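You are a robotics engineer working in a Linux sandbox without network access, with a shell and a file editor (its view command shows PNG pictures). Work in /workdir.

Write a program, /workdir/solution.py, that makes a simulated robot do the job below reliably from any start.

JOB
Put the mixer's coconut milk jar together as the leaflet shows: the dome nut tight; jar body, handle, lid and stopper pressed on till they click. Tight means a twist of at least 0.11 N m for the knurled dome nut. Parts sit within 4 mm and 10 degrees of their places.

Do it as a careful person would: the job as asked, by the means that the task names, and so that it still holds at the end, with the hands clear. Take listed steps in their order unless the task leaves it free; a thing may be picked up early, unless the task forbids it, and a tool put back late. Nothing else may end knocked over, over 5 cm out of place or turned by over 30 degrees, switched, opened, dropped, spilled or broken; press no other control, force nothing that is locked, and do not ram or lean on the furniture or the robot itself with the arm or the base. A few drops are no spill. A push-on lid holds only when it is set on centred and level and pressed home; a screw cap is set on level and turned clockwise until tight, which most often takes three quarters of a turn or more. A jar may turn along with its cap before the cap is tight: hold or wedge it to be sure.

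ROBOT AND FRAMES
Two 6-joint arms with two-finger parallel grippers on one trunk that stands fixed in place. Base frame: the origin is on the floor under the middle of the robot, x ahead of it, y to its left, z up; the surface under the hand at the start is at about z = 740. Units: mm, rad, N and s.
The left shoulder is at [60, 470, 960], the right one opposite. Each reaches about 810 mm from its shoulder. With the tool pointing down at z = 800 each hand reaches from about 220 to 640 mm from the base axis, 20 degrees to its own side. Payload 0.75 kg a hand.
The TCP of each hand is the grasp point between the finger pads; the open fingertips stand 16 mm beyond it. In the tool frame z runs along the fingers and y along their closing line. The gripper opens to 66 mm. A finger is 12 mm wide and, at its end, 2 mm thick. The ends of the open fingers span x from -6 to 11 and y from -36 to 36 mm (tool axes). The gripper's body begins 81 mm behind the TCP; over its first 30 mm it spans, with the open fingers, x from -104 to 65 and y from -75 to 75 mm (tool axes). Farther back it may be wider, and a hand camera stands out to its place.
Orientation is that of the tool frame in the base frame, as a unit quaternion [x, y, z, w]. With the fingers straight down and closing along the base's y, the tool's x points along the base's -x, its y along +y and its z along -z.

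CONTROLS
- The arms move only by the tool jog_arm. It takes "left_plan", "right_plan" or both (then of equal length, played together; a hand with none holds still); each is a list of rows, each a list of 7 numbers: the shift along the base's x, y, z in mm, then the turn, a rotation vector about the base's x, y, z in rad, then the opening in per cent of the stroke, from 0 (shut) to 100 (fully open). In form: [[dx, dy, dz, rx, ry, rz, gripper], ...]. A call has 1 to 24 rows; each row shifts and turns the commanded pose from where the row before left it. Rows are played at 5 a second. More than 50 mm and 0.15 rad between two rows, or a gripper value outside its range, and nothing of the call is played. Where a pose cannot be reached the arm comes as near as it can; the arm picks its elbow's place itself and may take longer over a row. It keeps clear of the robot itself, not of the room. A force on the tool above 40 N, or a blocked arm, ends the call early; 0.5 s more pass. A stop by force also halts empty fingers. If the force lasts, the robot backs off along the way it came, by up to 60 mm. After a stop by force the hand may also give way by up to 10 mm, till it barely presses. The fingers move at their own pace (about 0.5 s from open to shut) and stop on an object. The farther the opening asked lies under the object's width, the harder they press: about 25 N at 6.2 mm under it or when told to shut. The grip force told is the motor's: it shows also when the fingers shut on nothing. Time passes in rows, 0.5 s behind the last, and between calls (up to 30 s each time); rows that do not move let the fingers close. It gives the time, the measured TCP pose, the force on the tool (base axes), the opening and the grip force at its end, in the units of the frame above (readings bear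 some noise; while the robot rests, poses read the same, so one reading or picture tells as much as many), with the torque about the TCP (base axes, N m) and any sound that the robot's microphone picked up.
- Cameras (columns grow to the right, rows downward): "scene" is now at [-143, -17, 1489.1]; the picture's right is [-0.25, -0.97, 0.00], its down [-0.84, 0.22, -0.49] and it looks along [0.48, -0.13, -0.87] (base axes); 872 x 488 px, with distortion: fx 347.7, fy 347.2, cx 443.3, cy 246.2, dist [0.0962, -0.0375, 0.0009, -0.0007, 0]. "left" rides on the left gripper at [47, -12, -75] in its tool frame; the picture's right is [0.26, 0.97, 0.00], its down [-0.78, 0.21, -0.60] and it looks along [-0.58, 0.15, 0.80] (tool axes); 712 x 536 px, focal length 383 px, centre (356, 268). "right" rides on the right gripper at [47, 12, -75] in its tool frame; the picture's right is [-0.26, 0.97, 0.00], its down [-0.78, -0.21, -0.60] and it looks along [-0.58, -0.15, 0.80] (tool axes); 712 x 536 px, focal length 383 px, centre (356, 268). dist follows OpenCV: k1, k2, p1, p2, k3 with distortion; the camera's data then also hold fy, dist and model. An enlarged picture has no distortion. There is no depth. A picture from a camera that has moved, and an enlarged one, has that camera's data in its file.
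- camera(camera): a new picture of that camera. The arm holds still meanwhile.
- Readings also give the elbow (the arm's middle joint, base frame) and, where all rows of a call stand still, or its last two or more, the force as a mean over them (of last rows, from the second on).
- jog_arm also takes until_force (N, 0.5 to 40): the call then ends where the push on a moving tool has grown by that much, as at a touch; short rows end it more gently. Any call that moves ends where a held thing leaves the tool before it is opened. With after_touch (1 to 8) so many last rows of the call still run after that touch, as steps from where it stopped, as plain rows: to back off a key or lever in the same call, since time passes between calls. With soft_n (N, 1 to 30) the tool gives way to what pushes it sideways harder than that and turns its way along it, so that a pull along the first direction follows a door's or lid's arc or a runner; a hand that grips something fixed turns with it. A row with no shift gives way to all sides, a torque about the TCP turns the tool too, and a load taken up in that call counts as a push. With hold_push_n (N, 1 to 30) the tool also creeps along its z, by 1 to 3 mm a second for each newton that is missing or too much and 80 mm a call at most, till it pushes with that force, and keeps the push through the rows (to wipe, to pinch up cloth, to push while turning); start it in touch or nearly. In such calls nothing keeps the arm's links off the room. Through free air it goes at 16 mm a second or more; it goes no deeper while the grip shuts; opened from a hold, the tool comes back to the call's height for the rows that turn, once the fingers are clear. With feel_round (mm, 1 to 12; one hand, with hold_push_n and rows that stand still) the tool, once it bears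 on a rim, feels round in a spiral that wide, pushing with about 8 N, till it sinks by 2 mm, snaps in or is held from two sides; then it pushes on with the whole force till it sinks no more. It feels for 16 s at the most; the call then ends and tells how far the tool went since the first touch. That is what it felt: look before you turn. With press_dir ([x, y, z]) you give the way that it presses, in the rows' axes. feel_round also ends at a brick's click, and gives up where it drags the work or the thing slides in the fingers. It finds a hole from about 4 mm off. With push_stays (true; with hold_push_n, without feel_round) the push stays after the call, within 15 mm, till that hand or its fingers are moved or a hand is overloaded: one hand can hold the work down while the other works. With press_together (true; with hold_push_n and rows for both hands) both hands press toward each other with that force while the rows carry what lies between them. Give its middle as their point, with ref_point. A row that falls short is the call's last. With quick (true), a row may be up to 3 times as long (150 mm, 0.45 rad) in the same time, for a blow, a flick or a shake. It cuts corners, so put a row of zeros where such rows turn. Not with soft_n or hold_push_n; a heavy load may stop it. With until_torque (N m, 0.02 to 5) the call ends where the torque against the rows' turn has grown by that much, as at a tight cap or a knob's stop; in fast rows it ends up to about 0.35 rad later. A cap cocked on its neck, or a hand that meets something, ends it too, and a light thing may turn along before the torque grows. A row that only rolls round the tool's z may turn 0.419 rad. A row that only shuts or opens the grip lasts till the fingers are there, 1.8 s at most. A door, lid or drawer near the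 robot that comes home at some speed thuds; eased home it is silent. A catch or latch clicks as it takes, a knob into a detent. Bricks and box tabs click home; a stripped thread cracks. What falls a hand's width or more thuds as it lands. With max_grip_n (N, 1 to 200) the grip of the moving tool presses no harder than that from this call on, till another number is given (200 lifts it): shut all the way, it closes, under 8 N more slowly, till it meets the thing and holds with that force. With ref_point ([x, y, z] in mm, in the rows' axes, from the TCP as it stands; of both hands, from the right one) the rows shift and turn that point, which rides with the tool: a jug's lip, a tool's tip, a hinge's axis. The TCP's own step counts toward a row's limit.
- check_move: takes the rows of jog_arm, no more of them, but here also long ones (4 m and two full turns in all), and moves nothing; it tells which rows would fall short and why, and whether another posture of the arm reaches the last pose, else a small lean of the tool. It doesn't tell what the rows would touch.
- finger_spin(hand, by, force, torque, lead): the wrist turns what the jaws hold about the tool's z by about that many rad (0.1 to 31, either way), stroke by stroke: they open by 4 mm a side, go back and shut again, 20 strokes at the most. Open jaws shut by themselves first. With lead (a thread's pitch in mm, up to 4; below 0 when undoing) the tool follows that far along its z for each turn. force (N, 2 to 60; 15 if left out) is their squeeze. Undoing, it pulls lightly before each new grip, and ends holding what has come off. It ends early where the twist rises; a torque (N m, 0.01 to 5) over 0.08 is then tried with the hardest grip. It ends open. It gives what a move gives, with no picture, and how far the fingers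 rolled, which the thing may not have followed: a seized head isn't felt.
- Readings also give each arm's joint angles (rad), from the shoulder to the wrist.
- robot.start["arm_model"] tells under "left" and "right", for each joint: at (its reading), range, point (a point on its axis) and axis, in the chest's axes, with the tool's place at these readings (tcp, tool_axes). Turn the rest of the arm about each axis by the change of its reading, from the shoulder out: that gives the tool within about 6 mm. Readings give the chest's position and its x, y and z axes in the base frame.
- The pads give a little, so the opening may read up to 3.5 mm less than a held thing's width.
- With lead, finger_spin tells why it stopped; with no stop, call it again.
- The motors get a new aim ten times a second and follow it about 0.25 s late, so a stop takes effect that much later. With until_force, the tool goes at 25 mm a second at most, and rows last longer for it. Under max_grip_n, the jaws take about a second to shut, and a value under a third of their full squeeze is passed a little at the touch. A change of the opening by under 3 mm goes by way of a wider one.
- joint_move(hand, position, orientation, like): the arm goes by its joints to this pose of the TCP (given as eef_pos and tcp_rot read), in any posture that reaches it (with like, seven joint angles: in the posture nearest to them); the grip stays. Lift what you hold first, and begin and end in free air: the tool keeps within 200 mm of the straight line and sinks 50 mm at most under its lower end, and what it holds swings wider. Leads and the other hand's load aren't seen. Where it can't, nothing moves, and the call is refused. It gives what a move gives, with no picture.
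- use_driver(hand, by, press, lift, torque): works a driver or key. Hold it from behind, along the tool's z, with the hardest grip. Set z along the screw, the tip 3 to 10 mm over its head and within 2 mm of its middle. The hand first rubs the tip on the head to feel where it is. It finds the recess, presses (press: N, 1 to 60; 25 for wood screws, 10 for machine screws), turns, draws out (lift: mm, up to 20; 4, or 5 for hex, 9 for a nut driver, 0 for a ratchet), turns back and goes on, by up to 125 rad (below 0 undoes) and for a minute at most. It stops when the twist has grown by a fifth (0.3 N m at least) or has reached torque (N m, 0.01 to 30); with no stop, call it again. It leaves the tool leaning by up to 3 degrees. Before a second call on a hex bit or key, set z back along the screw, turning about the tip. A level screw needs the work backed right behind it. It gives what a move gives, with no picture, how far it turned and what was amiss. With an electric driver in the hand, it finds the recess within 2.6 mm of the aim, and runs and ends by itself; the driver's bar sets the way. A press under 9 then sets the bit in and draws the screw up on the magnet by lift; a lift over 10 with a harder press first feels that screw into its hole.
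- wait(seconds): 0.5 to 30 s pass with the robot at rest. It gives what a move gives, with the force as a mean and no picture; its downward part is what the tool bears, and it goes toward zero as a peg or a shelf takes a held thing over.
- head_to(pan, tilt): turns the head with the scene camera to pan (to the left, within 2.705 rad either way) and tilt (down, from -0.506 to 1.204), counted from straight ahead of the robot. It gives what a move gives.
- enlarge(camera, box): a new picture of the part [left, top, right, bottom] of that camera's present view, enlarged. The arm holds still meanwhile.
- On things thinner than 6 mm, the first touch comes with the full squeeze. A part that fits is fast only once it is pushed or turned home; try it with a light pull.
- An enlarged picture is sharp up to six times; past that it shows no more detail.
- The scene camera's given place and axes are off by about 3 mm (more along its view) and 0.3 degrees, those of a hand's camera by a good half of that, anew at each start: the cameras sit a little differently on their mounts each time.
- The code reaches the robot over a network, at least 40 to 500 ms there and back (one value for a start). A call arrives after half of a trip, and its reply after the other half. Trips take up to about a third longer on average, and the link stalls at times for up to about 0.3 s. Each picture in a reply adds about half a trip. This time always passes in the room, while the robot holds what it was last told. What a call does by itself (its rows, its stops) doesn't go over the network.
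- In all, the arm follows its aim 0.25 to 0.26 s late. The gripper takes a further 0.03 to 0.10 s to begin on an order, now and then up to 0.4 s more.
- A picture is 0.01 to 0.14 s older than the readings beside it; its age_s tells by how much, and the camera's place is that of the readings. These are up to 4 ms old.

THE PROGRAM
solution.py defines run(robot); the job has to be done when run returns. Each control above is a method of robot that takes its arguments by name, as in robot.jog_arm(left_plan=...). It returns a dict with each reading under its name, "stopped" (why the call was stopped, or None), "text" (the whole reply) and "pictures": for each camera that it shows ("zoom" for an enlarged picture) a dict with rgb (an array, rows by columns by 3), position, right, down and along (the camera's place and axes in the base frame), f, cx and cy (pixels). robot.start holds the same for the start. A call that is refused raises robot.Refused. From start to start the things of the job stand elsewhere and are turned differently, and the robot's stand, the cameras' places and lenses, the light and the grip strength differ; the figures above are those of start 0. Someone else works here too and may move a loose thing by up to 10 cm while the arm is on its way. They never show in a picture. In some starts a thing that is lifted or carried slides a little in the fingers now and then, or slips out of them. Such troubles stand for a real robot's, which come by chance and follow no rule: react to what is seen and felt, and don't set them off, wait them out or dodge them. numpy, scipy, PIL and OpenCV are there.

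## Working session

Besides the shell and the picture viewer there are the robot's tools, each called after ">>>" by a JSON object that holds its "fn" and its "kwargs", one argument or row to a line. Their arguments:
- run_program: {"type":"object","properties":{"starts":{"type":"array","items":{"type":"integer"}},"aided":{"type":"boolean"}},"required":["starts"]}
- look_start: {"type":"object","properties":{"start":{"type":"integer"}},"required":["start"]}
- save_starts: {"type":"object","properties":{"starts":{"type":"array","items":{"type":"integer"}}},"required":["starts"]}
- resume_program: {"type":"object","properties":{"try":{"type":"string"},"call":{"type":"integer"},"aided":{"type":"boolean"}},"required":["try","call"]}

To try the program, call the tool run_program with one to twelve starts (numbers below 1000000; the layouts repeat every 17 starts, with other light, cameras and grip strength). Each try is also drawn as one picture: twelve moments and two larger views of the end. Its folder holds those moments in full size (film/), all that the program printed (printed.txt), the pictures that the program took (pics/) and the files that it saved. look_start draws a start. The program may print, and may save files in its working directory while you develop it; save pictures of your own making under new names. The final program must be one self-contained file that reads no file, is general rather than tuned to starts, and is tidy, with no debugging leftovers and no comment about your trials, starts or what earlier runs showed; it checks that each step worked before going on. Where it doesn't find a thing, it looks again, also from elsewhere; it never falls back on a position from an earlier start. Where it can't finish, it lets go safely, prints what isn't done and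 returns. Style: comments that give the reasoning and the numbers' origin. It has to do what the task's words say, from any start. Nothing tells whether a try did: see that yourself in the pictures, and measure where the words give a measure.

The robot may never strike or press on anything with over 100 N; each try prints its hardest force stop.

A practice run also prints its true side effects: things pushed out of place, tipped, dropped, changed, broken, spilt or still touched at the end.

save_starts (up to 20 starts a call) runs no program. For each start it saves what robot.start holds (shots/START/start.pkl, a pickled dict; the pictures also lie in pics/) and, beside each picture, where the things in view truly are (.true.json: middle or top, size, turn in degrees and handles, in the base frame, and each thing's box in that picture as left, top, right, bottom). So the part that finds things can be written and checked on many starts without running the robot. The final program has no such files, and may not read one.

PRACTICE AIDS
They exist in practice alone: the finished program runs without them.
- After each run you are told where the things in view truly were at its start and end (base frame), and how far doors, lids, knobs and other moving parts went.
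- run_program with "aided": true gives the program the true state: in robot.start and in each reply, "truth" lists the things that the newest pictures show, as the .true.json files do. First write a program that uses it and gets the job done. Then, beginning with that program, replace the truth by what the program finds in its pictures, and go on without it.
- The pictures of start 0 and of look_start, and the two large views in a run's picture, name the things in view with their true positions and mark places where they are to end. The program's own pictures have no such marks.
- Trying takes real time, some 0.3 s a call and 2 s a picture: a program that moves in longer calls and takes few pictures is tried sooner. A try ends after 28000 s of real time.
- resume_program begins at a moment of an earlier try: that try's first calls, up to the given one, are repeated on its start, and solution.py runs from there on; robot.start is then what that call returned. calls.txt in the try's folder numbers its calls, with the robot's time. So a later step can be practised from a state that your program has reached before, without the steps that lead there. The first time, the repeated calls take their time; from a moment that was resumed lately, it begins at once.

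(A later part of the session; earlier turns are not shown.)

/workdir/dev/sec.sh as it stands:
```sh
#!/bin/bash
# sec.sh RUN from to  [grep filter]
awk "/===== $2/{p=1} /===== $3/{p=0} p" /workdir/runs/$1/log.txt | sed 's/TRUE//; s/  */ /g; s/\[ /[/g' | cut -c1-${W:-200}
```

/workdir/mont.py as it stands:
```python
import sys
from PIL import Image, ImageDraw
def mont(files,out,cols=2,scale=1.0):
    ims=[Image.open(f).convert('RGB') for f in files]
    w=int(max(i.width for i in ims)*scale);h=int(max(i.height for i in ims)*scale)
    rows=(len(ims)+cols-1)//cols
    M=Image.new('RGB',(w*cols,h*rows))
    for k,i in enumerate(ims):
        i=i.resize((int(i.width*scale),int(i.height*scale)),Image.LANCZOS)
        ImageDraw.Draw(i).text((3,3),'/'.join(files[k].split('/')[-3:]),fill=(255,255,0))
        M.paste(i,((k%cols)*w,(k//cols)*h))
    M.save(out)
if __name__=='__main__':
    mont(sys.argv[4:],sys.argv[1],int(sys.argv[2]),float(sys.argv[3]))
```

```bash
cd /workdir; W=210 dev/sec.sh 055_start90 stopper END | head -16; echo; awk '/===== stopper/{p=1} p' /tmp/rp/log.txt | sed 's/  */ /g' | cut -c1-210 | head -16
```

```text
===== stopper #644 t1001
[cp stop call 644]
 L151 #646 r 1.1mm 0.3d | stoppe 0.75/70 1.4mm 0.0d 
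 INSPECT L152 #649 5s stopper [625. -182. 756.] y0 t0 -> [624. -183. 756.] y0 t0 topper [617, -176, 756] y-172.0 t0
 PLAN stopper 18.4s cost 8.9 (r 190 20>20 [321. -63.])
 L153 #652 r 1.0mm 0.2d | stoppe 0.65/285 0.5mm 0.1d 
 L154 #654 r 1.4mm 0.2d | stoppe 0.73/86 0.4mm 0.0d 
 L155 #658 r 0.2mm 0.1d | stoppe 0.63/109 0.4mm 0.0d 
 L156 #664 r 0.2mm 0.1d | stoppe 0.19/299 1.1mm 0.2d 
SETBACK #664 the stopper is not where it was @ ['fit_part', 'put_on', 'fetch', 'take', 'check_hold', 'expect']
RECOVER #664
SURVEY L157 #671 foot [321. -64. 779.] y59 t1; small [465. -336. 753.] y-86 t0; large [428. 171. 788.] y-91 t0; leafle [787. -63. 873.] y-96 t0
===== stopper #671 t1038
 PLAN stopper 8.7s cost 8.0 (r 190 2>20 [321. -63.])
 INSERT q [0.99 0.24 1.65 0.05 0.91 -0.04]
[cp in_stop call 672]

===== stopper #644 t1001
 L151 #646 r 1.1mm 0.3d | stoppe 0.76/70 1.4mm 0.0d 
 INSPECT L152 #649 3s stopper [ 625. -182. 756.] y0 t0 -> [ 624. -183. 756.] y0 t0 TRUE topper [617, -176, 756] y-172.0 t0
 PLAN stopper 4.9s cost 8.9 (r 190 20>20 [321. -63.])
 L153 #652 r 1.0mm 0.2d | stoppe 0.65/287 0.5mm 0.1d 
 L154 #654 r 1.4mm 0.2d | stoppe 0.73/87 0.4mm 0.0d 
 L155 #658 r 0.2mm 0.1d | stoppe 0.62/109 0.3mm 0.0d 
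 L156 #664 r 0.2mm 0.1d | stoppe 0.01/260 0.1mm 0.0d 
SETBACK #664 the stopper is not where it was @ ['fit_part', 'put_on', 'fetch', 'take', 'check_hold', 'expect']
RECOVER #664
SURVEY L157 #671 foot [321. -64. 779.] y59 t1; small [ 465. -336. 753.] y-86 t0; large [428. 171. 788.] y-91 t0; leafle [787. -63. 873.] y-96 t0
===== stopper #671 t1038
 PLAN stopper 6.0s cost 8.0 (r 190 2>20 [321. -63.])
 INSERT q [ 0.99 0.24 1.65 0.05 0.91 -0.04]
 L158 #674 r 2.2mm 0.3d | lid 0.62/173 0.3mm 0.4d | stoppe 0.06/161 0.2mm 0.1d off [-2.2 -3.5 -4.4] rot [-0.1 0.6 -0. ] TRUE ar lid [314, -60, 890] y160.0 t0 | topper [316, -61, 934] y-146.0 t1
 RECONSIDER stopper 5.3mm 0.1d
```

```bash
cd /workdir/runs/055_start90; rm -f /tmp/m.png; python3 /workdir/mont.py /tmp/m.png 1 0.7 look156.jpg look158.jpg; W=170 ../../dev/sec.sh 055_start90 stopper END | sed -n 17,21p
```

```text
 L158 #674 r 2.4mm 0.3d | lid 0.82/255 0.3mm 0.4d | stoppe 0.59/226 1.1mm 0.9d off [1.9 -0.9 23.5] rot [0.3 0.1 0. ] ar lid [314, -60, 890] y160.0 t0 | topper [316, -61, 
 L159 #677 r 0.2mm 0.1d | lid 0.75/247 0.1mm 0.8d | stoppe 0.61/228 0.1mm 0.2d off [3.7 -1.2 15.5] rot [-0.1 -0.3 -0. ] ar lid [314, -60, 890] y160.0 t0 | topper [317, -6
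 L160 #683 r 0.1mm 0.0d | lid 0.79/248 0.0mm 0.1d | stoppe 0.60/230 0.0mm 0.1d off [0.5 -0.1 16.2] rot [0.2 0.3 0. ] ar lid [314, -60, 890] y160.0 t0 | topper [314, -60, 
 L161 #686 r 0.2mm 0.0d | lid 0.73/163 0.1mm 0.5d | stoppe 0.64/225 0.1mm 0.1d off [-0. -0.3 2.2] rot [0.2 -0.1 -0. ] ar lid [314, -60, 890] y160.0 t0 | topper [314, -60,
 L162 #693 r 0.7mm 0.2d | lid 0.89/312 0.1mm 0.3d | stoppe 0.43/258 1.5mm 1.0d off [0.1 -0. 1.4] rot [0.5 -0.8 -0. ] ar lid [314, -60, 890] y160.0 t0 | topper [314, -60, 
```

View /tmp/m.png

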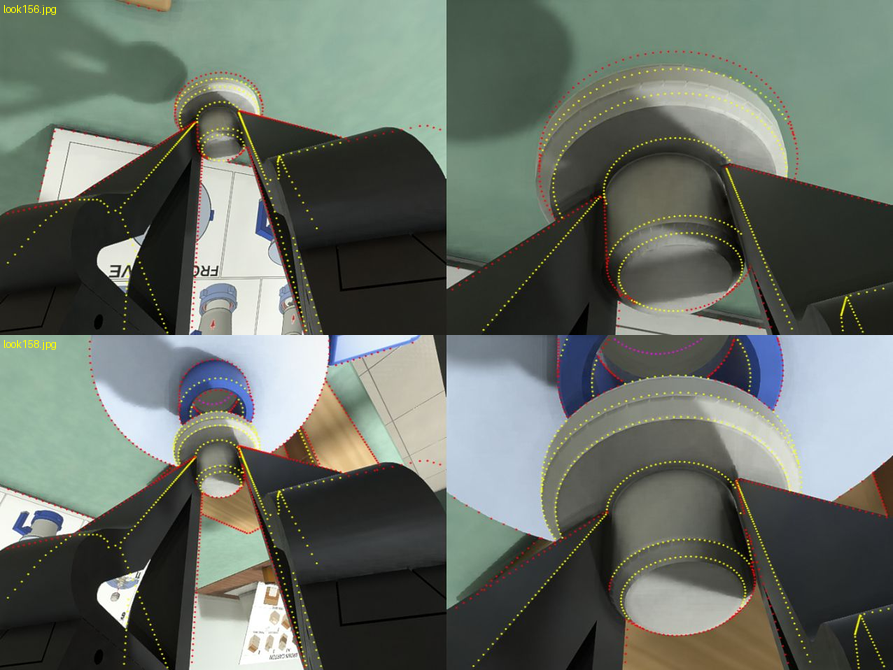

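>>> {"fn": "run_program", "kwargs": {
  "starts": [93,94,95,96,97,98,99,100,101,102,103,104],
  "aided": true
}}

```text
start 93: the program ran to its end; ended at 984 s after 757 calls; force stops 0; side effects: none; picture: runs/056_start93/film.png
truly, at the start (base frame, mm): jar foot middle [372.0, -122.0, 779.0], turned 171.0 degrees; black seal bush middle [321.0, -266.0, 763.0], turned -89.0 degrees; four-armed beater middle [324.0, -396.0, 763.0], turned -89.0 degrees; brass spacer middle [386.0, -265.0, 763.0], turned -89.0 degrees; two-armed beater middle [404.0, -395.0, 763.0], turned -89.0 degrees; red gasket middle [564.0, -287.0, 756.0], turned 166.0 degrees; filter sleeve middle [590.0, 282.0, 796.0], turned -92.0 degrees; knurled dome nut middle [550.0, -171.0, 750.0], turned -98.0 degrees; jar body middle [563.0, 150.0, 804.0], turned -16.0 degrees; jar handle middle [575.0, -65.0, 751.0], turned -76.0 degrees; milk jar lid middle [371.0, 224.0, 767.0], turned -93.0 degrees; white stopper middle [363.0, -488.0, 756.0], turned 54.0 degrees; beater parts board middle [423.0, -339.0, 753.0], turned -89.0 degrees; jar parts board middle [443.0, 155.0, 788.0], turned -93.0 degrees
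truly, at the end (base frame, mm): jar foot middle [324.0, -66.0, 779.0], turned -11.0 degrees; four-armed beater middle [324.0, -66.0, 787.0], turned 169.0 degrees; two-armed beater middle [324.0, -66.0, 803.0], turned 78.0 degrees; knurled dome nut middle [324.0, -66.0, 817.0], turned 151.0 degrees; jar body middle [322.0, -76.0, 831.0], turned -101.0 degrees; jar handle middle [306.0, -154.0, 835.0], turned -102.0 degrees; milk jar lid middle [324.0, -66.0, 890.0], turned 51.0 degrees; white stopper middle [324.0, -66.0, 911.0], turned 122.0 degrees; beater parts board middle [423.0, -339.0, 753.0], turned -89.0 degrees; red tape gun middle [571.0, 619.0, 769.0], turned 0.0 degrees
bush four spac two- nut gask slee No click was heard, but the body sits in its seat and yields no more.
body hand lid stop The jar is put together.

start 94: the program ran to its end; ended at 1147 s after 804 calls; force stops 0; side effects: none; picture: runs/056_start94/film.png
truly, at the start (base frame, mm): jar foot middle [438.0, -65.0, 779.0], turned -90.0 degrees; black seal bush middle [300.0, -247.0, 763.0], turned -80.0 degrees; four-armed beater middle [322.0, -376.0, 763.0], turned -80.0 degrees; brass spacer middle [364.0, -236.0, 763.0], turned -80.0 degrees; two-armed beater middle [401.0, -362.0, 763.0], turned -80.0 degrees; red gasket middle [409.0, -450.0, 752.0], turned 10.0 degrees; filter sleeve middle [522.0, 272.0, 801.0], turned -27.0 degrees; knurled dome nut middle [537.0, -207.0, 762.0], turned 15.0 degrees; jar body middle [475.0, 86.0, 804.0], turned 3.0 degrees; jar handle middle [341.0, 212.0, 763.0], turned -176.0 degrees; milk jar lid middle [344.0, 331.0, 763.0], turned -168.0 degrees; white stopper middle [316.0, -185.0, 757.0], turned 19.0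 degrees; jar parts board middle [420.0, 165.0, 788.0], turned -93.0 degrees; beater parts board middle [411.0, -304.0, 753.0], turned -80.0 degrees
truly, at the end (base frame, mm): jar foot middle [336.0, -55.0, 779.0], turned 129.0 degrees; four-armed beater middle [336.0, -56.0, 787.0], turned 131.0 degrees; two-armed beater middle [336.0, -55.0, 803.0], turned 39.0 degrees; knurled dome nut middle [336.0, -55.0, 817.0], turned -133.0 degrees; jar body middle [329.0, -63.0, 831.0], turned -135.0 degrees; jar handle middle [273.0, -119.0, 835.0], turned -134.0 degrees; milk jar lid middle [336.0, -55.0, 892.0], turned 74.0 degrees; white stopper middle [336.0, -55.0, 913.0], turned -169.0 degrees; beater parts board middle [411.0, -305.0, 753.0], turned -80.0 degrees; red tape gun middle [522.0, 618.0, 769.0], turned 0.0 degrees; jar parts board middle [420.0, 165.0, 788.0], turned -93.0 degrees
truly, parts that move: brown carton right bottom flap turns from 90 (shut) to 0 (open) degrees: -0 at the start, -0 to -0 on the way, -0 at the end
bush four spac two- nut gask slee body the handle does not click home
No click was heard, but the handle sits in its seat and yields no more.
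hand lid stop The jar is put together.

start 95: the program ran to its end; ended at 961 s after 815 calls; force stops 0; side effects: none; picture: runs/056_start95/film.png
truly, at the start (base frame, mm): jar foot middle [590.0, -200.0, 779.0], turned 80.0 degrees; black seal bush middle [389.0, -440.0, 763.0], turned -83.0 degrees; four-armed beater middle [405.0, -569.0, 763.0], turned -83.0 degrees; brass spacer middle [454.0, -432.0, 763.0], turned -83.0 degrees; two-armed beater middle [485.0, -559.0, 763.0], turned -83.0 degrees; red gasket middle [631.0, -399.0, 754.0], turned 103.0 degrees; filter sleeve middle [600.0, 201.0, 795.0], turned 43.0 degrees; knurled dome nut middle [464.0, -152.0, 750.0], turned 147.0 degrees; jar body middle [556.0, 1.0, 804.0], turned 176.0 degrees; jar handle middle [367.0, -2.0, 763.0], turned -172.0 degrees; milk jar lid middle [429.0, 184.0, 765.0], turned 34.0 degrees; white stopper middle [375.0, -301.0, 756.0], turned 156.0 degrees; jar parts board middle [474.0, 37.0, 788.0], turned -90.0 degrees; beater parts board middle [498.0, -502.0, 753.0], turned -83.0 degrees
truly, at the end (base frame, mm): jar foot middle [352.0, -182.0, 779.0], turned -116.0 degrees; four-armed beater middle [353.0, -182.0, 787.0], turned 155.0 degrees; two-armed beater middle [352.0, -182.0, 803.0], turned -110.0 degrees; filter sleeve middle [351.0, -181.0, 819.0], turned -147.0 degrees; jar body middle [357.0, -172.0, 831.0], turned 64.0 degrees; jar handle middle [392.0, -101.0, 835.0], turned 64.0 degrees; milk jar lid middle [352.0, -182.0, 890.0], turned -112.0 degrees; white stopper middle [352.0, -182.0, 911.0], turned -127.0 degrees; beater parts board middle [497.0, -502.0, 753.0], turned -83.0 degrees; brown carton right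 bottom flap middle [507.0, 658.0, 744.0], turned to -0.0 degrees (shut 90.0, open 0.0); brown carton back bottom flap middle [503.0, 691.0, 751.0], turned to 0.0 degrees (shut 90.0, open 0.0); red tape gun middle [622.0, 468.0, 769.0], turned 0.0 degrees
truly, parts that move: brown carton right bottom flap turns from 90 (shut) to 0 (open) degrees: -0 at the start, -0 to -0 on the way, -0 at the end; brown carton back bottom flap turns from 90 (shut) to 0 (open) degrees: 0 at the start, 0 to 0 on the way, 0 at the end; brown carton back wall turns from 90 (shut) to 0 (open) degrees: 178 at the start, 178 to 178 on the way, 178 at the end
bush four spac two- nut gask slee body hand No click was heard, but the lid sits in its seat and yields no more.
lid stop The jar is put together.

start 96: the program ran to its end; ended at 1327 s after 879 calls; force stops 0; side effects: mj handle on the floor; picture: runs/056_start96/film.png
truly, at the start (base frame, mm): jar foot middle [468.0, -75.0, 779.0], turned -90.0 degrees; black seal bush middle [321.0, -303.0, 763.0], turned -80.0 degrees; four-armed beater middle [344.0, -431.0, 763.0], turned -80.0 degrees; brass spacer middle [385.0, -292.0, 763.0], turned -80.0 degrees; two-armed beater middle [423.0, -417.0, 763.0], turned -80.0 degrees; red gasket middle [572.0, -362.0, 756.0], turned 117.0 degrees; filter sleeve middle [491.0, 340.0, 796.0], turned -60.0 degrees; knurled dome nut middle [364.0, -102.0, 750.0], turned 147.0 degrees; jar body middle [569.0, 179.0, 804.0], turned -172.0 degrees; jar handle middle [425.0, 7.0, 753.0], turned 118.0 degrees; milk jar lid middle [353.0, 333.0, 764.0], turned -103.0 degrees; white stopper middle [608.0, -242.0, 755.0], turned -46.0 degrees; beater parts board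 middle [433.0, -359.0, 753.0], turned -80.0 degrees; jar parts board middle [438.0, 180.0, 788.0], turned -90.0 degrees
truly, at the end (base frame, mm): jar foot middle [460.0, -123.0, 779.0], turned -1.0 degrees; filter sleeve middle [462.0, -123.0, 819.0], turned -18.0 degrees; jar body middle [450.0, -122.0, 831.0], turned 178.0 degrees; milk jar lid middle [353.0, 333.0, 764.0], turned -103.0 degrees; white stopper middle [608.0, -242.0, 755.0], turned -46.0 degrees; beater parts board middle [433.0, -359.0, 753.0], turned -80.0 degrees; red tape gun middle [572.0, 618.0, 769.0], turned 0.0 degrees; jar parts board middle [438.0, 180.0, 788.0], turned -90.0 degrees
bush four spac two- nut gask slee body the handle is not where it was
the handle is nowhere to be seen
the handle is nowhere to be seen
the handle is nowhere to be seen
the handle is nowhere to be seen
no hand can take the handle or draw it to more room
the handle is nowhere to be seen
no hand can take the handle or draw it to more room
the handle is nowhere to be seen
EXC RuntimeError('dev abort')

start 97: the program ran to its end; ended at 1262 s after 884 calls; force stops 0; side effects: none; picture: runs/056_start97/film.png
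truly, at the start (base frame, mm): jar foot middle [479.0, -115.0, 779.0], turned -93.0 degrees; black seal bush middle [354.0, -330.0, 763.0], turned -92.0 degrees; four-armed beater middle [349.0, -460.0, 763.0], turned -92.0 degrees; brass spacer middle [419.0, -332.0, 763.0], turned -92.0 degrees; two-armed beater middle [429.0, -463.0, 763.0], turned -92.0 degrees; red gasket middle [481.0, -561.0, 751.0], turned -90.0 degrees; filter sleeve middle [608.0, 250.0, 797.0], turned 176.0 degrees; knurled dome nut middle [349.0, -214.0, 750.0], turned -84.0 degrees; jar body middle [555.0, 81.0, 804.0], turned 20.0 degrees; jar handle middle [310.0, 167.0, 763.0], turned 14.0 degrees; milk jar lid middle [462.0, 335.0, 762.0], turned 77.0 degrees; white stopper middle [611.0, -70.0, 756.0], turned 99.0 degrees; beater parts board middle [451.0, -409.0, 753.0], turned -92.0 degrees; jar parts board middle [439.0, 157.0, 788.0], turned -88.0 degrees
truly, at the end (base frame, mm): jar foot middle [328.0, -73.0, 779.0], turned 111.0 degrees; four-armed beater middle [328.0, -73.0, 787.0], turned 112.0 degrees; two-armed beater middle [329.0, -73.0, 803.0], turned 20.0 degrees; knurled dome nut middle [328.0, -73.0, 817.0], turned 167.0 degrees; jar body middle [332.0, -83.0, 831.0], turned -70.0 degrees; jar handle middle [359.0, -158.0, 835.0], turned -70.0 degrees; milk jar lid middle [328.0, -73.0, 890.0], turned -85.0 degrees; white stopper middle [328.0, -73.0, 911.0], turned 22.0 degrees; beater parts board middle [451.0, -409.0, 753.0], turned -92.0 degrees; red tape gun middle [572.0, 568.0, 769.0], turned 0.0 degrees; brown carton right bottom flap middle [457.0, 758.0, 744.0], turned to -0.0 degrees (shut 90.0, open 0.0)
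truly, parts that move: brown carton right bottom flap turns from 90 (shut) to 0 (open) degrees: -0 at the start, -0 to -0 on the way, -0 at the end; brown carton right wall turns from 90 (shut) to 0 (open) degrees: 2 at the start, 2 to 2 on the way, 2 at the end; brown carton back top flap turns from 90 (shut) to 0 (open) degrees: 0 at the start, 0 to 0 on the way, 0 at the end; brown carton back wall turns from 90 (shut) to 0 (open) degrees: 178 at the start, 178 to 178 on the way, 178 at the end
bush four spac two- injected drop of nut
the nut is not where it was
the nut is not where it was
nut gask slee body hand lid stop The jar is put together.

start 98: the program ran to its end; ended at 981 s after 792 calls; force stops 0; side effects: none; picture: runs/056_start98/film.png
truly, at the start (base frame, mm): jar foot middle [374.0, -139.0, 779.0], turned -144.0 degrees; black seal bush middle [289.0, -296.0, 763.0], turned -90.0 degrees; four-armed beater middle [289.0, -426.0, 763.0], turned -90.0 degrees; brass spacer middle [354.0, -296.0, 763.0], turned -90.0 degrees; two-armed beater middle [369.0, -426.0, 763.0], turned -90.0 degrees; red gasket middle [450.0, -319.0, 756.0], turned -53.0 degrees; filter sleeve middle [506.0, 303.0, 796.0], turned -161.0 degrees; knurled dome nut middle [571.0, -340.0, 750.0], turned -27.0 degrees; jar body middle [504.0, 80.0, 804.0], turned 97.0 degrees; jar handle middle [306.0, -1.0, 795.0], turned -31.0 degrees; milk jar lid middle [345.0, 268.0, 766.0], turned 122.0 degrees; white stopper middle [517.0, -196.0, 756.0], turned -90.0 degrees; jar parts board middle [417.0, 132.0, 788.0], turned -86.0 degrees; beater parts board middle [389.0, -371.0, 753.0], turned -90.0 degrees
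truly, at the end (base frame, mm): jar foot middle [370.0, -154.0, 779.0], turned 58.0 degrees; jar body middle [376.0, -145.0, 831.0], turned 57.0 degrees; jar handle middle [419.0, -79.0, 835.0], turned 57.0 degrees; milk jar lid middle [370.0, -154.0, 890.0], turned -50.0 degrees; white stopper middle [370.0, -154.0, 911.0], turned 145.0 degrees; beater parts board middle [389.0, -371.0, 753.0], turned -90.0 degrees; red tape gun middle [521.0, 569.0, 769.0], turned 0.0 degrees; brown carton right bottom flap middle [407.0, 758.0, 744.0], turned to -0.0 degrees (shut 90.0, open 0.0)
truly, parts that move: brown carton right bottom flap turns from 90 (shut) to 0 (open) degrees: -0 at the start, -0 to -0 on the way, -0 at the end
bush four spac two- nut gask slee body hand lid injected drop of stopper
stop The jar is put together.

start 99: the program ran to its end; ended at 942 s after 711 calls; force stops 0; side effects: none; picture: runs/056_start99/film.png
truly, at the start (base frame, mm): jar foot middle [465.0, -181.0, 779.0], turned -10.0 degrees; black seal bush middle [288.0, -340.0, 763.0], turned -90.0 degrees; four-armed beater middle [288.0, -470.0, 763.0], turned -90.0 degrees; brass spacer middle [353.0, -340.0, 763.0], turned -90.0 degrees; two-armed beater middle [368.0, -470.0, 763.0], turned -90.0 degrees; red gasket middle [489.0, -542.0, 754.0], turned -39.0 degrees; filter sleeve middle [474.0, 260.0, 789.0], turned -120.0 degrees; knurled dome nut middle [502.0, -448.0, 762.0], turned 6.0 degrees; jar body middle [492.0, 14.0, 804.0], turned 162.0 degrees; jar handle middle [279.0, -187.0, 755.0], turned 131.0 degrees; milk jar lid middle [324.0, 223.0, 766.0], turned -167.0 degrees; white stopper middle [415.0, -435.0, 768.0], turned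 -95.0 degrees; jar parts board middle [365.0, 84.0, 788.0], turned -89.0 degrees; beater parts board middle [388.0, -415.0, 753.0], turned -90.0 degrees; jar leaflet middle [715.0, -239.0, 873.0], turned -85.0 degrees
truly, at the end (base frame, mm): jar foot middle [399.0, -128.0, 779.0], turned -110.0 degrees; four-armed beater middle [399.0, -128.0, 787.0], turned 70.0 degrees; two-armed beater middle [399.0, -128.0, 803.0], turned 158.0 degrees; filter sleeve middle [399.0, -129.0, 819.0], turned -145.0 degrees; knurled dome nut middle [399.0, -128.0, 817.0], turned -85.0 degrees; jar body middle [390.0, -124.0, 831.0], turned 160.0 degrees; jar handle middle [315.0, -98.0, 835.0], turned 161.0 degrees; milk jar lid middle [399.0, -128.0, 890.0], turned 54.0 degrees; white stopper middle [399.0, -128.0, 911.0], turned -60.0 degrees; beater parts board middle [388.0, -415.0, 753.0], turned -90.0 degrees; red tape gun middle [522.0, 518.0, 769.0], turned 0.0 degrees; brown carton right bottom flap middle [407.0, 708.0, 744.0], turned to -0.0 degrees (shut 90.0, open 0.0); brown carton back bottom flap middle [403.0, 741.0, 751.0], turned to 0.0 degrees (shut 90.0, open 0.0); brown carton right wall middle [493.0, 708.0, 744.0], turned to 2.0 degrees (shut 90.0, open 0.0); brown carton back wall middle [493.0, 741.0, 751.0], turned to 178.0 degrees (shut 90.0, open 0.0)
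truly, parts that move: brown carton right bottom flap turns from 90 (shut) to 0 (open) degrees: -0 at the start, -0 to -0 on the way, -0 at the end; brown carton back bottom flap turns from 90 (shut) to 0 (open) degrees: 0 at the start, 0 to 0 on the way, 0 at the end; brown carton right wall turns from 90 (shut) to 0 (open) degrees: 2 at the start, 2 to 2 on the way, 2 at the end; brown carton back wall turns from 90 (shut) to 0 (open) degrees: 178 at the start, 178 to 178 on the way, 178 at the end
bush four spac two- nut gask slee body hand lid stop The jar is put together.

start 100: the program ran to its end; ended at 1167 s after 907 calls; force stops 0; side effects: none; picture: runs/056_start100/film.png
truly, at the start (base frame, mm): jar foot middle [540.0, -114.0, 779.0], turned -120.0 degrees; black seal bush middle [372.0, -274.0, 763.0], turned -92.0 degrees; four-armed beater middle [368.0, -403.0, 763.0], turned -92.0 degrees; brass spacer middle [437.0, -276.0, 763.0], turned -92.0 degrees; two-armed beater middle [447.0, -406.0, 763.0], turned -92.0 degrees; red gasket middle [576.0, -498.0, 752.0], turned -127.0 degrees; filter sleeve middle [635.0, 301.0, 795.0], turned -180.0 degrees; knurled dome nut middle [563.0, -252.0, 762.0], turned -175.0 degrees; jar body middle [625.0, 134.0, 804.0], turned 76.0 degrees; jar handle middle [422.0, -3.0, 762.0], turned -146.0 degrees; milk jar lid middle [445.0, 261.0, 767.0], turned -121.0 degrees; white stopper middle [399.0, -92.0, 756.0], turned -75.0 degrees; jar parts board middle [489.0, 132.0, 788.0], turned -88.0 degrees; beater parts board middle [469.0, -352.0, 753.0], turned -92.0 degrees
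truly, at the end (base frame, mm): jar foot middle [457.0, -161.0, 779.0], turned 25.0 degrees; red gasket middle [456.0, -162.0, 774.0], turned -173.0 degrees; filter sleeve middle [456.0, -161.0, 819.0], turned 45.0 degrees; knurled dome nut middle [457.0, -161.0, 817.0], turned 26.0 degrees; jar body middle [461.0, -170.0, 831.0], turned -63.0 degrees; jar handle middle [497.0, -223.0, 843.0], turned -56.0 degrees; milk jar lid middle [445.0, 261.0, 767.0], turned -121.0 degrees; white stopper middle [399.0, -92.0, 756.0], turned -75.0 degrees; beater parts board middle [469.0, -352.0, 753.0], turned -92.0 degrees; jar leaflet middle [814.0, -187.0, 873.0], turned -79.0 degrees; red tape gun middle [622.0, 568.0, 769.0], turned 0.0 degrees
truly, parts that move: brown carton right wall turns from 90 (shut) to 0 (open) degrees: 2 at the start, 2 to 2 on the way, 2 at the end
bush four spac two- nut gask slee body the handle is not where it was
the handle is not where it was
the handle is not where it was
the handle is not where it was
no hand can take the handle or draw it to more room
the handle is not where it was
the handle is not where it was
the handle is not where it was
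the handle is not where it was
EXC RuntimeError('dev abort')

start 101: the program ran to its end; ended at 925 s after 750 calls; force stops 0; side effects: none; picture: runs/056_start101/film.png
truly, at the start (base frame, mm): jar foot middle [528.0, -188.0, 779.0], turned -94.0 degrees; black seal bush middle [371.0, -349.0, 763.0], turned -88.0 degrees; four-armed beater middle [374.0, -479.0, 763.0], turned -88.0 degrees; brass spacer middle [436.0, -348.0, 763.0], turned -88.0 degrees; two-armed beater middle [454.0, -477.0, 763.0], turned -88.0 degrees; red gasket middle [394.0, -269.0, 751.0], turned -88.0 degrees; filter sleeve middle [491.0, 217.0, 801.0], turned -160.0 degrees; knurled dome nut middle [344.0, -137.0, 750.0], turned -127.0 degrees; jar body middle [515.0, 41.0, 804.0], turned -84.0 degrees; jar handle middle [324.0, 124.0, 763.0], turned -127.0 degrees; milk jar lid middle [347.0, 247.0, 762.0], turned 117.0 degrees; white stopper middle [569.0, -562.0, 756.0], turned -59.0 degrees; beater parts board middle [473.0, -422.0, 753.0], turned -88.0 degrees; jar parts board middle [440.0, 89.0, 788.0], turned -84.0 degrees; jar leaflet middle [782.0, -217.0, 873.0], turned -102.0 degrees
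truly, at the end (base frame, mm): jar foot middle [417.0, -115.0, 779.0], turned 172.0 degrees; four-armed beater middle [418.0, -115.0, 787.0], turned -7.0 degrees; two-armed beater middle [417.0, -115.0, 803.0], turned -10.0 degrees; filter sleeve middle [418.0, -113.0, 819.0], turned 129.0 degrees; knurled dome nut middle [417.0, -115.0, 817.0], turned 134.0 degrees; jar body middle [416.0, -125.0, 831.0], turned -98.0 degrees; jar handle middle [405.0, -203.0, 835.0], turned -98.0 degrees; milk jar lid middle [417.0, -115.0, 890.0], turned -17.0 degrees; white stopper middle [417.0, -115.0, 911.0], turned -9.0 degrees; beater parts board middle [472.0, -422.0, 753.0], turned -88.0 degrees; red tape gun middle [572.0, 518.0, 769.0], turned 0.0 degrees; brown carton right bottom flap middle [457.0, 708.0, 744.0], turned to -0.0 degrees (shut 90.0, open 0.0); brown carton back bottom flap middle [453.0, 741.0, 751.0], turned to 0.0 degrees (shut 90.0, open 0.0)
truly, parts that move: brown carton right bottom flap turns from 90 (shut) to 0 (open) degrees: -0 at the start, -0 to -0 on the way, -0 at the end; brown carton back bottom flap turns from 90 (shut) to 0 (open) degrees: 0 at the start, 0 to 0 on the way, 0 at the end
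bush four spac two- the nut is not where it was
nut the gasket is not where it was
the right arm was stopped: stopped in row 1 (right hand): the held thing left the tool; the commanded pose is now the measured one
gask slee body hand lid stop The jar is put together.

start 102: the program ran to its end; ended at 947 s after 801 calls; force stops 0; side effects: none; picture: runs/056_start102/film.png
truly, at the start (base frame, mm): jar foot middle [456.0, -72.0, 779.0], turned -103.0 degrees; black seal bush middle [328.0, -251.0, 763.0], turned -86.0 degrees; four-armed beater middle [337.0, -380.0, 763.0], turned -86.0 degrees; brass spacer middle [393.0, -246.0, 763.0], turned -86.0 degrees; two-armed beater middle [417.0, -375.0, 763.0], turned -86.0 degrees; red gasket middle [503.0, -368.0, 756.0], turned -108.0 degrees; filter sleeve middle [534.0, 298.0, 801.0], turned 103.0 degrees; knurled dome nut middle [282.0, -247.0, 762.0], turned -24.0 degrees; jar body middle [520.0, 152.0, 804.0], turned -97.0 degrees; jar handle middle [355.0, -30.0, 755.0], turned -164.0 degrees; milk jar lid middle [392.0, 292.0, 767.0], turned -97.0 degrees; white stopper middle [473.0, -250.0, 768.0], turned -171.0 degrees; beater parts board middle [433.0, -319.0, 753.0], turned -86.0 degrees; jar parts board middle [458.0, 216.0, 788.0], turned -97.0 degrees
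truly, at the end (base frame, mm): jar foot middle [370.0, -148.0, 779.0], turned 106.0 degrees; four-armed beater middle [370.0, -149.0, 787.0], turned -162.0 degrees; two-armed beater middle [370.0, -149.0, 803.0], turned 105.0 degrees; filter sleeve middle [369.0, -147.0, 819.0], turned 3.0 degrees; knurled dome nut middle [370.0, -148.0, 817.0], turned -137.0 degrees; jar body middle [360.0, -151.0, 831.0], turned -164.0 degrees; jar handle middle [284.0, -173.0, 835.0], turned -163.0 degrees; milk jar lid middle [370.0, -148.0, 890.0], turned -107.0 degrees; white stopper middle [370.0, -148.0, 911.0], turned -136.0 degrees; beater parts board middle [433.0, -319.0, 753.0], turned -86.0 degrees; jar parts board middle [458.0, 216.0, 788.0], turned -97.0 degrees; red tape gun middle [572.0, 618.0, 769.0], turned 0.0 degrees
bush four spac two- nut gask slee body hand lid stop The jar is put together.

start 103: the program ran to its end; ended at 1269 s after 805 calls; force stops 0; side effects: none; picture: runs/056_start103/film.png
truly, at the start (base frame, mm): jar foot middle [476.0, -47.0, 779.0], turned -91.0 degrees; black seal bush middle [338.0, -240.0, 763.0], turned -90.0 degrees; four-armed beater middle [338.0, -370.0, 763.0], turned -90.0 degrees; brass spacer middle [403.0, -240.0, 763.0], turned -90.0 degrees; two-armed beater middle [418.0, -370.0, 763.0], turned -90.0 degrees; red gasket middle [335.0, -142.0, 744.0], turned 79.0 degrees; filter sleeve middle [323.0, 110.0, 801.0], turned -59.0 degrees; knurled dome nut middle [582.0, -81.0, 750.0], turned 82.0 degrees; jar body middle [506.0, 353.0, 799.0], turned -157.0 degrees; jar handle middle [629.0, 197.0, 751.0], turned 90.0 degrees; milk jar lid middle [320.0, 266.0, 767.0],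 turned 178.0 degrees; white stopper middle [479.0, -481.0, 755.0], turned 144.0 degrees; jar parts board middle [411.0, 179.0, 788.0], turned -93.0 degrees; beater parts board middle [438.0, -315.0, 753.0], turned -90.0 degrees
truly, at the end (base frame, mm): jar foot middle [374.0, -38.0, 779.0], turned 37.0 degrees; jar body middle [365.0, -44.0, 831.0], turned -144.0 degrees; jar handle middle [302.0, -91.0, 835.0], turned -144.0 degrees; milk jar lid middle [374.0, -38.0, 890.0], turned -62.0 degrees; white stopper middle [374.0, -38.0, 911.0], turned -63.0 degrees; beater parts board middle [438.0, -315.0, 753.0], turned -90.0 degrees; red tape gun middle [572.0, 618.0, 769.0], turned 0.0 degrees; jar parts board middle [411.0, 179.0, 788.0], turned -93.0 degrees
truly, parts that move: brown carton right wall turns from 90 (shut) to 0 (open) degrees: 2 at the start, 2 to 2 on the way, 2 at the end
bush four spac two- nut gask the sleeve is not where it was
slee body hand lid stop The jar is put together.

start 104: the program ran to its end; ended at 993 s after 870 calls; force stops 0; side effects: none; picture: runs/056_start104/film.png
truly, at the start (base frame, mm): jar foot middle [361.0, -80.0, 779.0], turned -106.0 degrees; black seal bush middle [309.0, -264.0, 763.0], turned -88.0 degrees; four-armed beater middle [314.0, -394.0, 763.0], turned -88.0 degrees; brass spacer middle [374.0, -262.0, 763.0], turned -88.0 degrees; two-armed beater middle [394.0, -391.0, 763.0], turned -88.0 degrees; red gasket middle [537.0, -416.0, 756.0], turned 146.0 degrees; filter sleeve middle [500.0, 348.0, 795.0], turned 135.0 degrees; knurled dome nut middle [470.0, -154.0, 752.0], turned -4.0 degrees; jar body middle [555.0, 110.0, 804.0], turned 116.0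 degrees; jar handle middle [487.0, -2.0, 755.0], turned -22.0 degrees; milk jar lid middle [361.0, 208.0, 767.0], turned 98.0 degrees; white stopper middle [624.0, -102.0, 756.0], turned 77.0 degrees; jar parts board middle [438.0, 180.0, 788.0], turned -90.0 degrees; beater parts board middle [412.0, -335.0, 753.0], turned -88.0 degrees
truly, at the end (base frame, mm): jar foot middle [320.0, -46.0, 779.0], turned 117.0 degrees; four-armed beater middle [321.0, -46.0, 787.0], turned 118.0 degrees; two-armed beater middle [320.0, -46.0, 803.0], turned -65.0 degrees; red gasket middle [319.0, -46.0, 774.0], turned 122.0 degrees; filter sleeve middle [319.0, -45.0, 819.0], turned -100.0 degrees; knurled dome nut middle [320.0, -46.0, 817.0], turned 106.0 degrees; jar body middle [316.0, -37.0, 831.0], turned 117.0 degrees; jar handle middle [280.0, 34.0, 835.0], turned 116.0 degrees; milk jar lid middle [320.0, -46.0, 890.0], turned 9.0 degrees; white stopper middle [320.0, -46.0, 911.0], turned 62.0 degrees; beater parts board middle [411.0, -336.0, 753.0], turned -88.0 degrees; red tape gun middle [571.0, 619.0, 769.0], turned 0.0 degrees; jar parts board middle [438.0, 180.0, 788.0], turned -90.0 degrees
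truly, parts that move: brown carton right bottom flap turns from 90 (shut) to 0 (open) degrees: -0 at the start, -0 to -0 on the way, -0 at the end
bush four spac two- nut gask slee body hand lid the stopper is not where it was
stop The jar is put together.
```

```bash
cd /workdir; W=200 dev/sec.sh 056_start96 handle END | head -36; echo; W=215 dev/sec.sh 056_start100 handle END | head -60
```

```text
===== handle #564 t786
[cp hand call 564]
 L133 #567 l 1.0mm 0.2d | body 0.78/43 0.0mm 0.1d | handle 0.90/85 1.8mm 1.4d 
 INSPECT L134 #570 6s handle [424. 5. 751.] y117 t85 -> [424. 7. 752.] y119 t84 handle [425, 7, 753] y118.0 t84
 PLAN handle 1.5s cost 27.2 (l 74 26>40 [479. 178.][0. 1. 0.]) (l 114 10>35 [354. 30.] AIR) (r 17 45>0 [395. -122.])
 L135 #573 l 1.1mm 0.4d | body 0.36/85 0.4mm 0.5d | handle 0.78/322 1.2mm 1.2d 
 L136 #575 l 0.9mm 0.2d | body 0.36/13 0.0mm 0.0d | handle 0.84/115 0.9mm 1.0d 
 L137 #577 l 0.5mm 0.2d | body 0.09/7 0.0mm 0.0d | handle 0.93/125 2.0mm 1.1d 
 L138 #583 l 0.7mm 0.1d | body 0.68/126 0.3mm 0.5d | handle 0.84/311 2.1mm 1.1d 
 TOOK w30.9 q [0.87 0.85 1.25 -0.02 0.58 -0.21] inhand [0.5 0.7 1.9 -0.7 1.4 -0.5] [427. 5. 777.] y119 t83 handle [426, 8, 778] y119.0 t83
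 L139 #587 l 1.6mm 0.2d | handle 0.08/274 0.6mm 0.4d 
SETBACK #587 the handle is not where it was @ ['fit_part', 'put_on', 'fetch', 'set_down', 'check_hold', 'expect']
RECOVER #587
SURVEY L140 #594 foot [459. -125. 779.] y-1 t0; handle NONE; lid [352. 330. 766.] y-9 t11; stoppe [607. -244. 755.] y12 t119; small [431. -361. 753.] y-80 t0; large [438. 178. 788.] y-90 t0; leafle [7
===== handle #594 t826
 L141 #596 r 1.9mm 0.3d | body 0.77/64 0.1mm 0.2d 
 INSPECT L142 #597 0s handle NONE -> NONE handle [304, 424, 1039] y179.0 t92
 L143 #599 r 1.4mm 0.4d | body 0.77/80 0.2mm 0.4d 
 INSPECT L144 #600 1s handle NONE -> NONE handle [304, 425, 1038] y179.0 t92
 #602 heard: thud, thud []
 L145 #603 l 1.3mm 0.2d | body 0.46/67 0.1mm 0.1d 
 INSPECT L146 #604 0s handle NONE -> NONE handle [89, 873, 26] y-169.0 t90
 L147 #606 l 0.5mm 0.2d | body 0.79/15 0.0mm 0.1d 
 INSPECT L148 #607 0s handle NONE -> NONE handle [89, 873, 26] y-169.0 t90
 L149 #610 r 1.4mm 0.4d | body 0.82/38 0.1mm 0.2d 
 INSPECT L150 #611 0s handle NONE -> NONE handle [89, 873, 26] y-169.0 t90
 L151 #613 r 1.0mm 0.5d | body 0.76/39 0.0mm 0.1d 
 INSPECT L152 #614 0s handle NONE -> NONE handle [89, 873, 26] y-169.0 t90
 L153 #617 l 0.9mm 0.2d | body 0.90/12 0.0mm 0.0d 
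 INSPECT L154 #618 0s handle NONE -> NONE handle [89, 873, 26] y-169.0 t90
 L155 #620 l 0.8mm 0.1d | 
 INSPECT L156 #621 0s handle NONE -> NONE handle [89, 873, 26] y-169.0 t90
 L157 #625 r 1.1mm 0.2d | 
 INSPECT L158 #626 0s handle NONE -> NONE handle [89, 873, 26] y-169.0 t90
 L159 #628 r 0.8mm 0.3d | 
 INSPECT L160 #629 0s handle NONE -> NONE handle [89, 873, 26] y-169.0 t90

===== handle #558 t686
[cp hand call 558]
 L131 #560 r 0.8mm 0.2d | handle 0.95/77 2.3mm 0.7d 
 INSPECT L132 #563 7s handle [427. -8. 762.] y-146 t48 -> [427. -8. 763.] y-146 t48 handle [422, -3, 762] y-146.0 t48
 PLAN handle 1.3s cost 20.7 (r 221 12>1 [557. -372.][0.9 0. 0.5]) (r 17 59>0 [484. -244.])
 L133 #566 r 0.6mm 0.1d | body 0.54/23 0.2mm 0.1d | handle 0.91/209 1.5mm 1.7d 
 L134 #568 r 0.4mm 0.1d | handle 1.00/85 2.0mm 0.6d 
 L135 #571 r 0.3mm 0.1d | handle 0.94/110 1.0mm 0.6d 
 L136 #576 r 0.3mm 0.1d | body 0.80/40 0.1mm 0.3d | handle 0.90/258 1.9mm 1.9d 
 TOOK w21.0 q [0.92 0.83 1.11 -0.04 0.98 0.33] inhand [1.8 1.1 -1.1 -1.1 1.9 -0.5] [427. -8. 790.] y-142 t49 handle [423, -3, 791] y-146.0 t48
 L137 #581 r 1.0mm 0.2d | body 0.85/118 0.1mm 0.3d | handle 0.95/289 0.7mm 0.8d 
 L138 #588 r 0.4mm 0.0d | handle 0.96/68 2.3mm 1.3d 
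 INSPECT L139 #591 3s handle [551. -396. 765.] y89 t59 -> [551. -396. 767.] y88 t59 handle [550, -388, 767] y90.0 t59
 PLAN handle 0.9s cost 12.8 (r 17 59>0 [483. -243.])
 L140 #595 r 1.1mm 0.2d | body 0.54/18 0.0mm 0.0d | handle 0.91/208 2.0mm 1.9d 
 L141 #597 r 0.6mm 0.3d | body 0.53/16 0.0mm 0.1d | handle 0.84/69 1.6mm 0.8d 
 L142 #601 r 0.3mm 0.2d | body 0.52/17 0.0mm 0.1d | handle 0.86/79 0.7mm 0.5d 
 L143 #606 r 1.0mm 0.1d | body 0.85/122 0.1mm 0.2d | handle 0.98/245 3.7mm 2.3d 
 TOOK w18.8 q [-0.27 0.9 1.35 0.99 1.4 -2.28] inhand [-3.7 1.2 0.8 -1.2 -1.6 -0.1] [551. -393. 792.] y87 t59 handle [550, -388, 793] y88.0 t59
 INSERT q [0.48 0.45 1.35 0.04 1.33 1.98]
[cp in_hand call 608]
 L144 #611 r 1.5mm 0.2d | body 0.83/301 0.3mm 0.2d | handle 0.90/242 0.9mm 0.2d off [-0.2 4.2 53.4] rot [-0.1 -0.9 -0.1] r body [477, -183, 831] y-87.0 t0 | handle [480, -257, 890] y-88.0 t0
 L145 #615 r 0.3mm 0.1d | body 0.81/298 0.2mm 0.1d | handle 0.92/228 0.7mm 0.3d off [-1.3 0.9 23.2] rot [-0. -0.1 0. ] r body [477, -183, 831] y-87.0 t0 | handle [480, -261, 859] y-87.0 t1
 L146 #620 r 0.2mm 0.0d | body 0.81/294 0.2mm 0.1d | handle 0.87/217 0.9mm 0.7d off [0.5 0.1 22.6] rot [-0. -1. 0.3] r body [477, -183, 831] y-87.0 t0 | handle [481, -261, 859] y-87.0 t1
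 L147 #627 r 0.1mm 0.0d | body 0.82/297 0.1mm 0.0d | handle 0.89/221 0.2mm 0.1d off [0.5 0. 25. ] rot [-0.1 -0.8 -0.1] r body [477, -183, 831] y-87.0 t0 | handle [481, -261, 861] y-88.0 t1
 L148 #632 r 0.1mm 0.0d | body 0.79/276 0.1mm 0.1d | handle 0.89/208 0.6mm 0.5d off [2.2 1.3 16.5] rot [-0.1 -0.1 -0.6] r body [477, -183, 831] y-87.0 t0 | handle [483, -261, 853] y-87.0 t1
 L149 #636 r 0.6mm 0.1d | body 0.84/302 0.2mm 0.1d | handle 0.89/220 0.8mm 0.6d off [2. -0. 27.5] rot [-0.1 -0.8 0.7] r body [477, -183, 831] y-87.0 t0 | handle [483, -261, 864] y-87.0 t1
 L150 #643 r 0.3mm 0.1d | body 0.82/306 0.1mm 0.2d | handle 0.90/227 0.9mm 0.6d off [-0. 0.1 26.9] rot [0.2 0.4 -0.2] r body [477, -183, 831] y-87.0 t0 | handle [481, -261, 863] y-87.0 t2
 L151 #648 r 0.1mm 0.1d | body 0.80/273 0.0mm 0.2d | handle 0.88/207 0.4mm 0.4d off [5.7 2.7 20.3] rot [0.1 -0.4 -0.1] r body [477, -183, 831] y-87.0 t0 | handle [487, -259, 856] y-87.0 t1
 L152 #652 r 0.3mm 0.1d | body 0.81/297 0.1mm 0.2d | handle 0.91/214 0.4mm 0.3d off [0.9 1.6 24.6] rot [0.4 -0.4 -0.3] r body [477, -183, 831] y-87.0 t0 | handle [483, -260, 860] y-87.0 t1
 L153 #659 r 0.1mm 0.1d | body 0.79/304 0.1mm 0.1d | handle 0.91/215 0.1mm 0.1d off [3. 0.9 25.8] rot [0.1 -0.5 0.5] r body [477, -183, 831] y-87.0 t0 | handle [484, -261, 862] y-87.0 t1
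 L154 #666 r 0.1mm 0.0d | body 0.82/300 0.1mm 0.1d | handle 0.90/225 0.4mm 0.2d off [1. 0.2 27.6] rot [-0.1 -0.1 -0.4] r body [477, -183, 831] y-87.0 t0 | handle [482, -261, 864] y-87.0 t1
 L155 #671 r 0.3mm 0.1d | body 0.81/272 0.1mm 0.1d | handle 0.88/208 0.5mm 0.6d off [1.8 1.2 16.8] rot [-0.2 -0.1 -1.5] r body [478, -183, 831] y-86.0 t0 | handle [485, -261, 853] y-87.0 t1
 L156 #675 r 0.2mm 0.2d | body 0.83/301 0.2mm 0.1d | handle 0.90/222 1.0mm 0.8d off [-0. 0.4 24. ] rot [0.1 -0.7 0.5] r body [478, -183, 831] y-86.0 t0 | handle [483, -261, 860] y-85.0 t1
 L157 #682 r 0.2mm 0.1d | body 0.83/304 0.2mm 0.1d | handle 0.89/229 0.5mm 0.4d off [-0.2 -0.2 26.6] rot [0.2 -0.2 -0.1] r body [478, -183, 831] y-86.0 t0 | handle [483, -262, 862] y-86.0 t2
 L158 #689 r 0.1mm 0.0d | body 0.83/305 0.0mm 0.0d | handle 0.89/232 0.2mm 0.2d off [-0. 0. 27.6] rot [0.4 -0.1 -0.2] r body [478, -183, 831] y-86.0 t0 | handle [483, -262, 863] y-86.0 t2
 L159 #694 r 0.1mm 0.1d | body 0.81/272 0.2mm 0.2d | handle 0.87/206 0.4mm 0.4d off [1. 0.5 15.3] rot [-0. 0.1 -0.2] r body [478, -183, 831] y-86.0 t0 | handle [484, -262, 851] y-86.0 t1
 L160 #703 r 0.4mm 0.2d | body 0.79/258 0.2mm 0.6d | handle 0.42/269 2.1mm 3.3d off [-0.2 -0.2 -1.9] rot [0.4 -2.1 3.1] r body [479, -183, 831] y-84.0 t0 | handle [490, -248, 844] y-83.0 t50
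 MISFIT 2.5
 L161 #707 r 0.2mm 0.0d | body 0.80/229 0.1mm 0.2d | handle 0.21/186 0.1mm 0.3d off [0.5 0.4 2.3] rot [-0.2 -0. 0.3] r body [479, -183, 831] y-84.0 t0 | handle [490, -248, 844] y-83.0 t50
SETBACK #707 the handle is not where it was @ ['fit_part', 'push_home', 'hover', 'expect']
RECOVER #707
SURVEY L162 #714 foot [480. -179. 779.] y93 t0; lid [452. 256. 767.] y0 t0; stoppe [402. -97. 756.] y-0 t0; small [470. -358. 754.] y-93 t0; large [495. 126. 788.] y-89 t0; leafle [787. -200. 873.] y-79 t0
===== handle #714 t841
 L163 #716 r 0.6mm 0.2d | body 0.70/137 0.4mm 0.3d | handle 0.28/34 0.1mm 0.3d off [1.6 0.2 2.3] rot [-0.1 0.2 0.7] r body [479, -183, 831] y-84.0 t0 | handle [490, -248, 844] y-83.0 t50
 INSPECT L164 #719 11s foot [481. -179. 779.] y93 t0 -> [480. -180. 779.] y95 t0 r foot [478, -173, 779] y4.0 t0
 L165 #722 r 0.4mm 0.2d | body 0.68/321 0.1mm 0.4d | handle 0.31/219 2.5mm 1.8d off [1.2 -0.2 -2. ] rot [0.7 0.9 -0.8] r body [479, -183, 831] y-84.0 t0 | handle [490, -248, 844] y-83.0 t50
 MISFIT 3.2
 L166 #725 r 0.1mm 0.1d | body 0.68/320 0.1mm 0.1d | handle 0.30/215 2.3mm 1.5d off [1.2 -0.3 -1.8] rot [0.6 0.8 -0.7] r body [479, -183, 831] y-84.0 t0 | handle [490, -248, 844] y-83.0 t50
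 MISFIT 2.4
 L167 #729 r 1.2mm 0.4d | body 0.75/212 0.3mm 0.3d | handle 0.29/354 0.2mm 0.8d off [0.7 -0.1 1.9] rot [-0.3 -0.8 0.7] r body [479, -183, 831] y-84.0 t0 | handle [490, -248, 844] y-83.0 t50
 L168 #731 r 0.1mm 0.0d | body 0.46/29 0.0mm 0.1d | handle 0.39/32 0.0mm 0.2d off [1.1 -0.2 1.7] rot [-0.3 -0.7 0.6] r body [479, -183, 831] y-84.0 t0 | handle [490, -248, 844] y-83.0 t50
 press 4 [-1.6 -2.1 4.8] [483.5 -243.3 891.5] w 0.0 r body [479, -183, 831] y-84.0 t0 | handle [491, -248, 844] y-82.0 t51
 press 8 [-1.9 -6.8 11.8] [483.5 -243.2 891.4] w 0.0 r body [479, -183, 831] y-84.0 t0 | handle [491, -248, 844] y-82.0 t51
 press 12 [-1.4 -7.9 17.1] [483.5 -243.1 891.3] w 0.0 r body [479, -183, 831] y-84.0 t0 | handle [491, -248, 844] y-82.0 t51
 press 16 [0.5 -10. 19.2] [483. -242.5 891. ] w 0.0 r body [479, -183, 831] y-85.0 t0 | handle [491, -247, 844] y-82.0 t51
 press 20 [2.1 -8.7 22.8] [482.3 -238.9 890.8] w 0.0 r body [478, -179, 831] y-85.0 t0 | handle [490, -243, 844] y-83.0 t51
 press 24 [-1.5 -11.3 25. ] [480.1 -233.4 890.7] w 0.0 r body [477, -173, 831] y-86.0 t0 | handle [487, -238, 844] y-85.0 t52
 press 1 [-4.8 -2.6 2.7] [479. -230.8 890.8] w 0.0 r body [477, -170, 831] y-87.0 t0 | handle [486, -235, 844] y-87.0 t52
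 L169 #746 r 0.7mm 0.1d | body 0.20/231 0.1mm 0.2d | handle 0.06/358 0.0mm 0.2d off [1.3 -0.3 1.5] rot [-0.5 -0.6 0.7] r body [477, -170, 831] y-87.0 t0 | handle [486, -235, 844] y-87.0 t52
```

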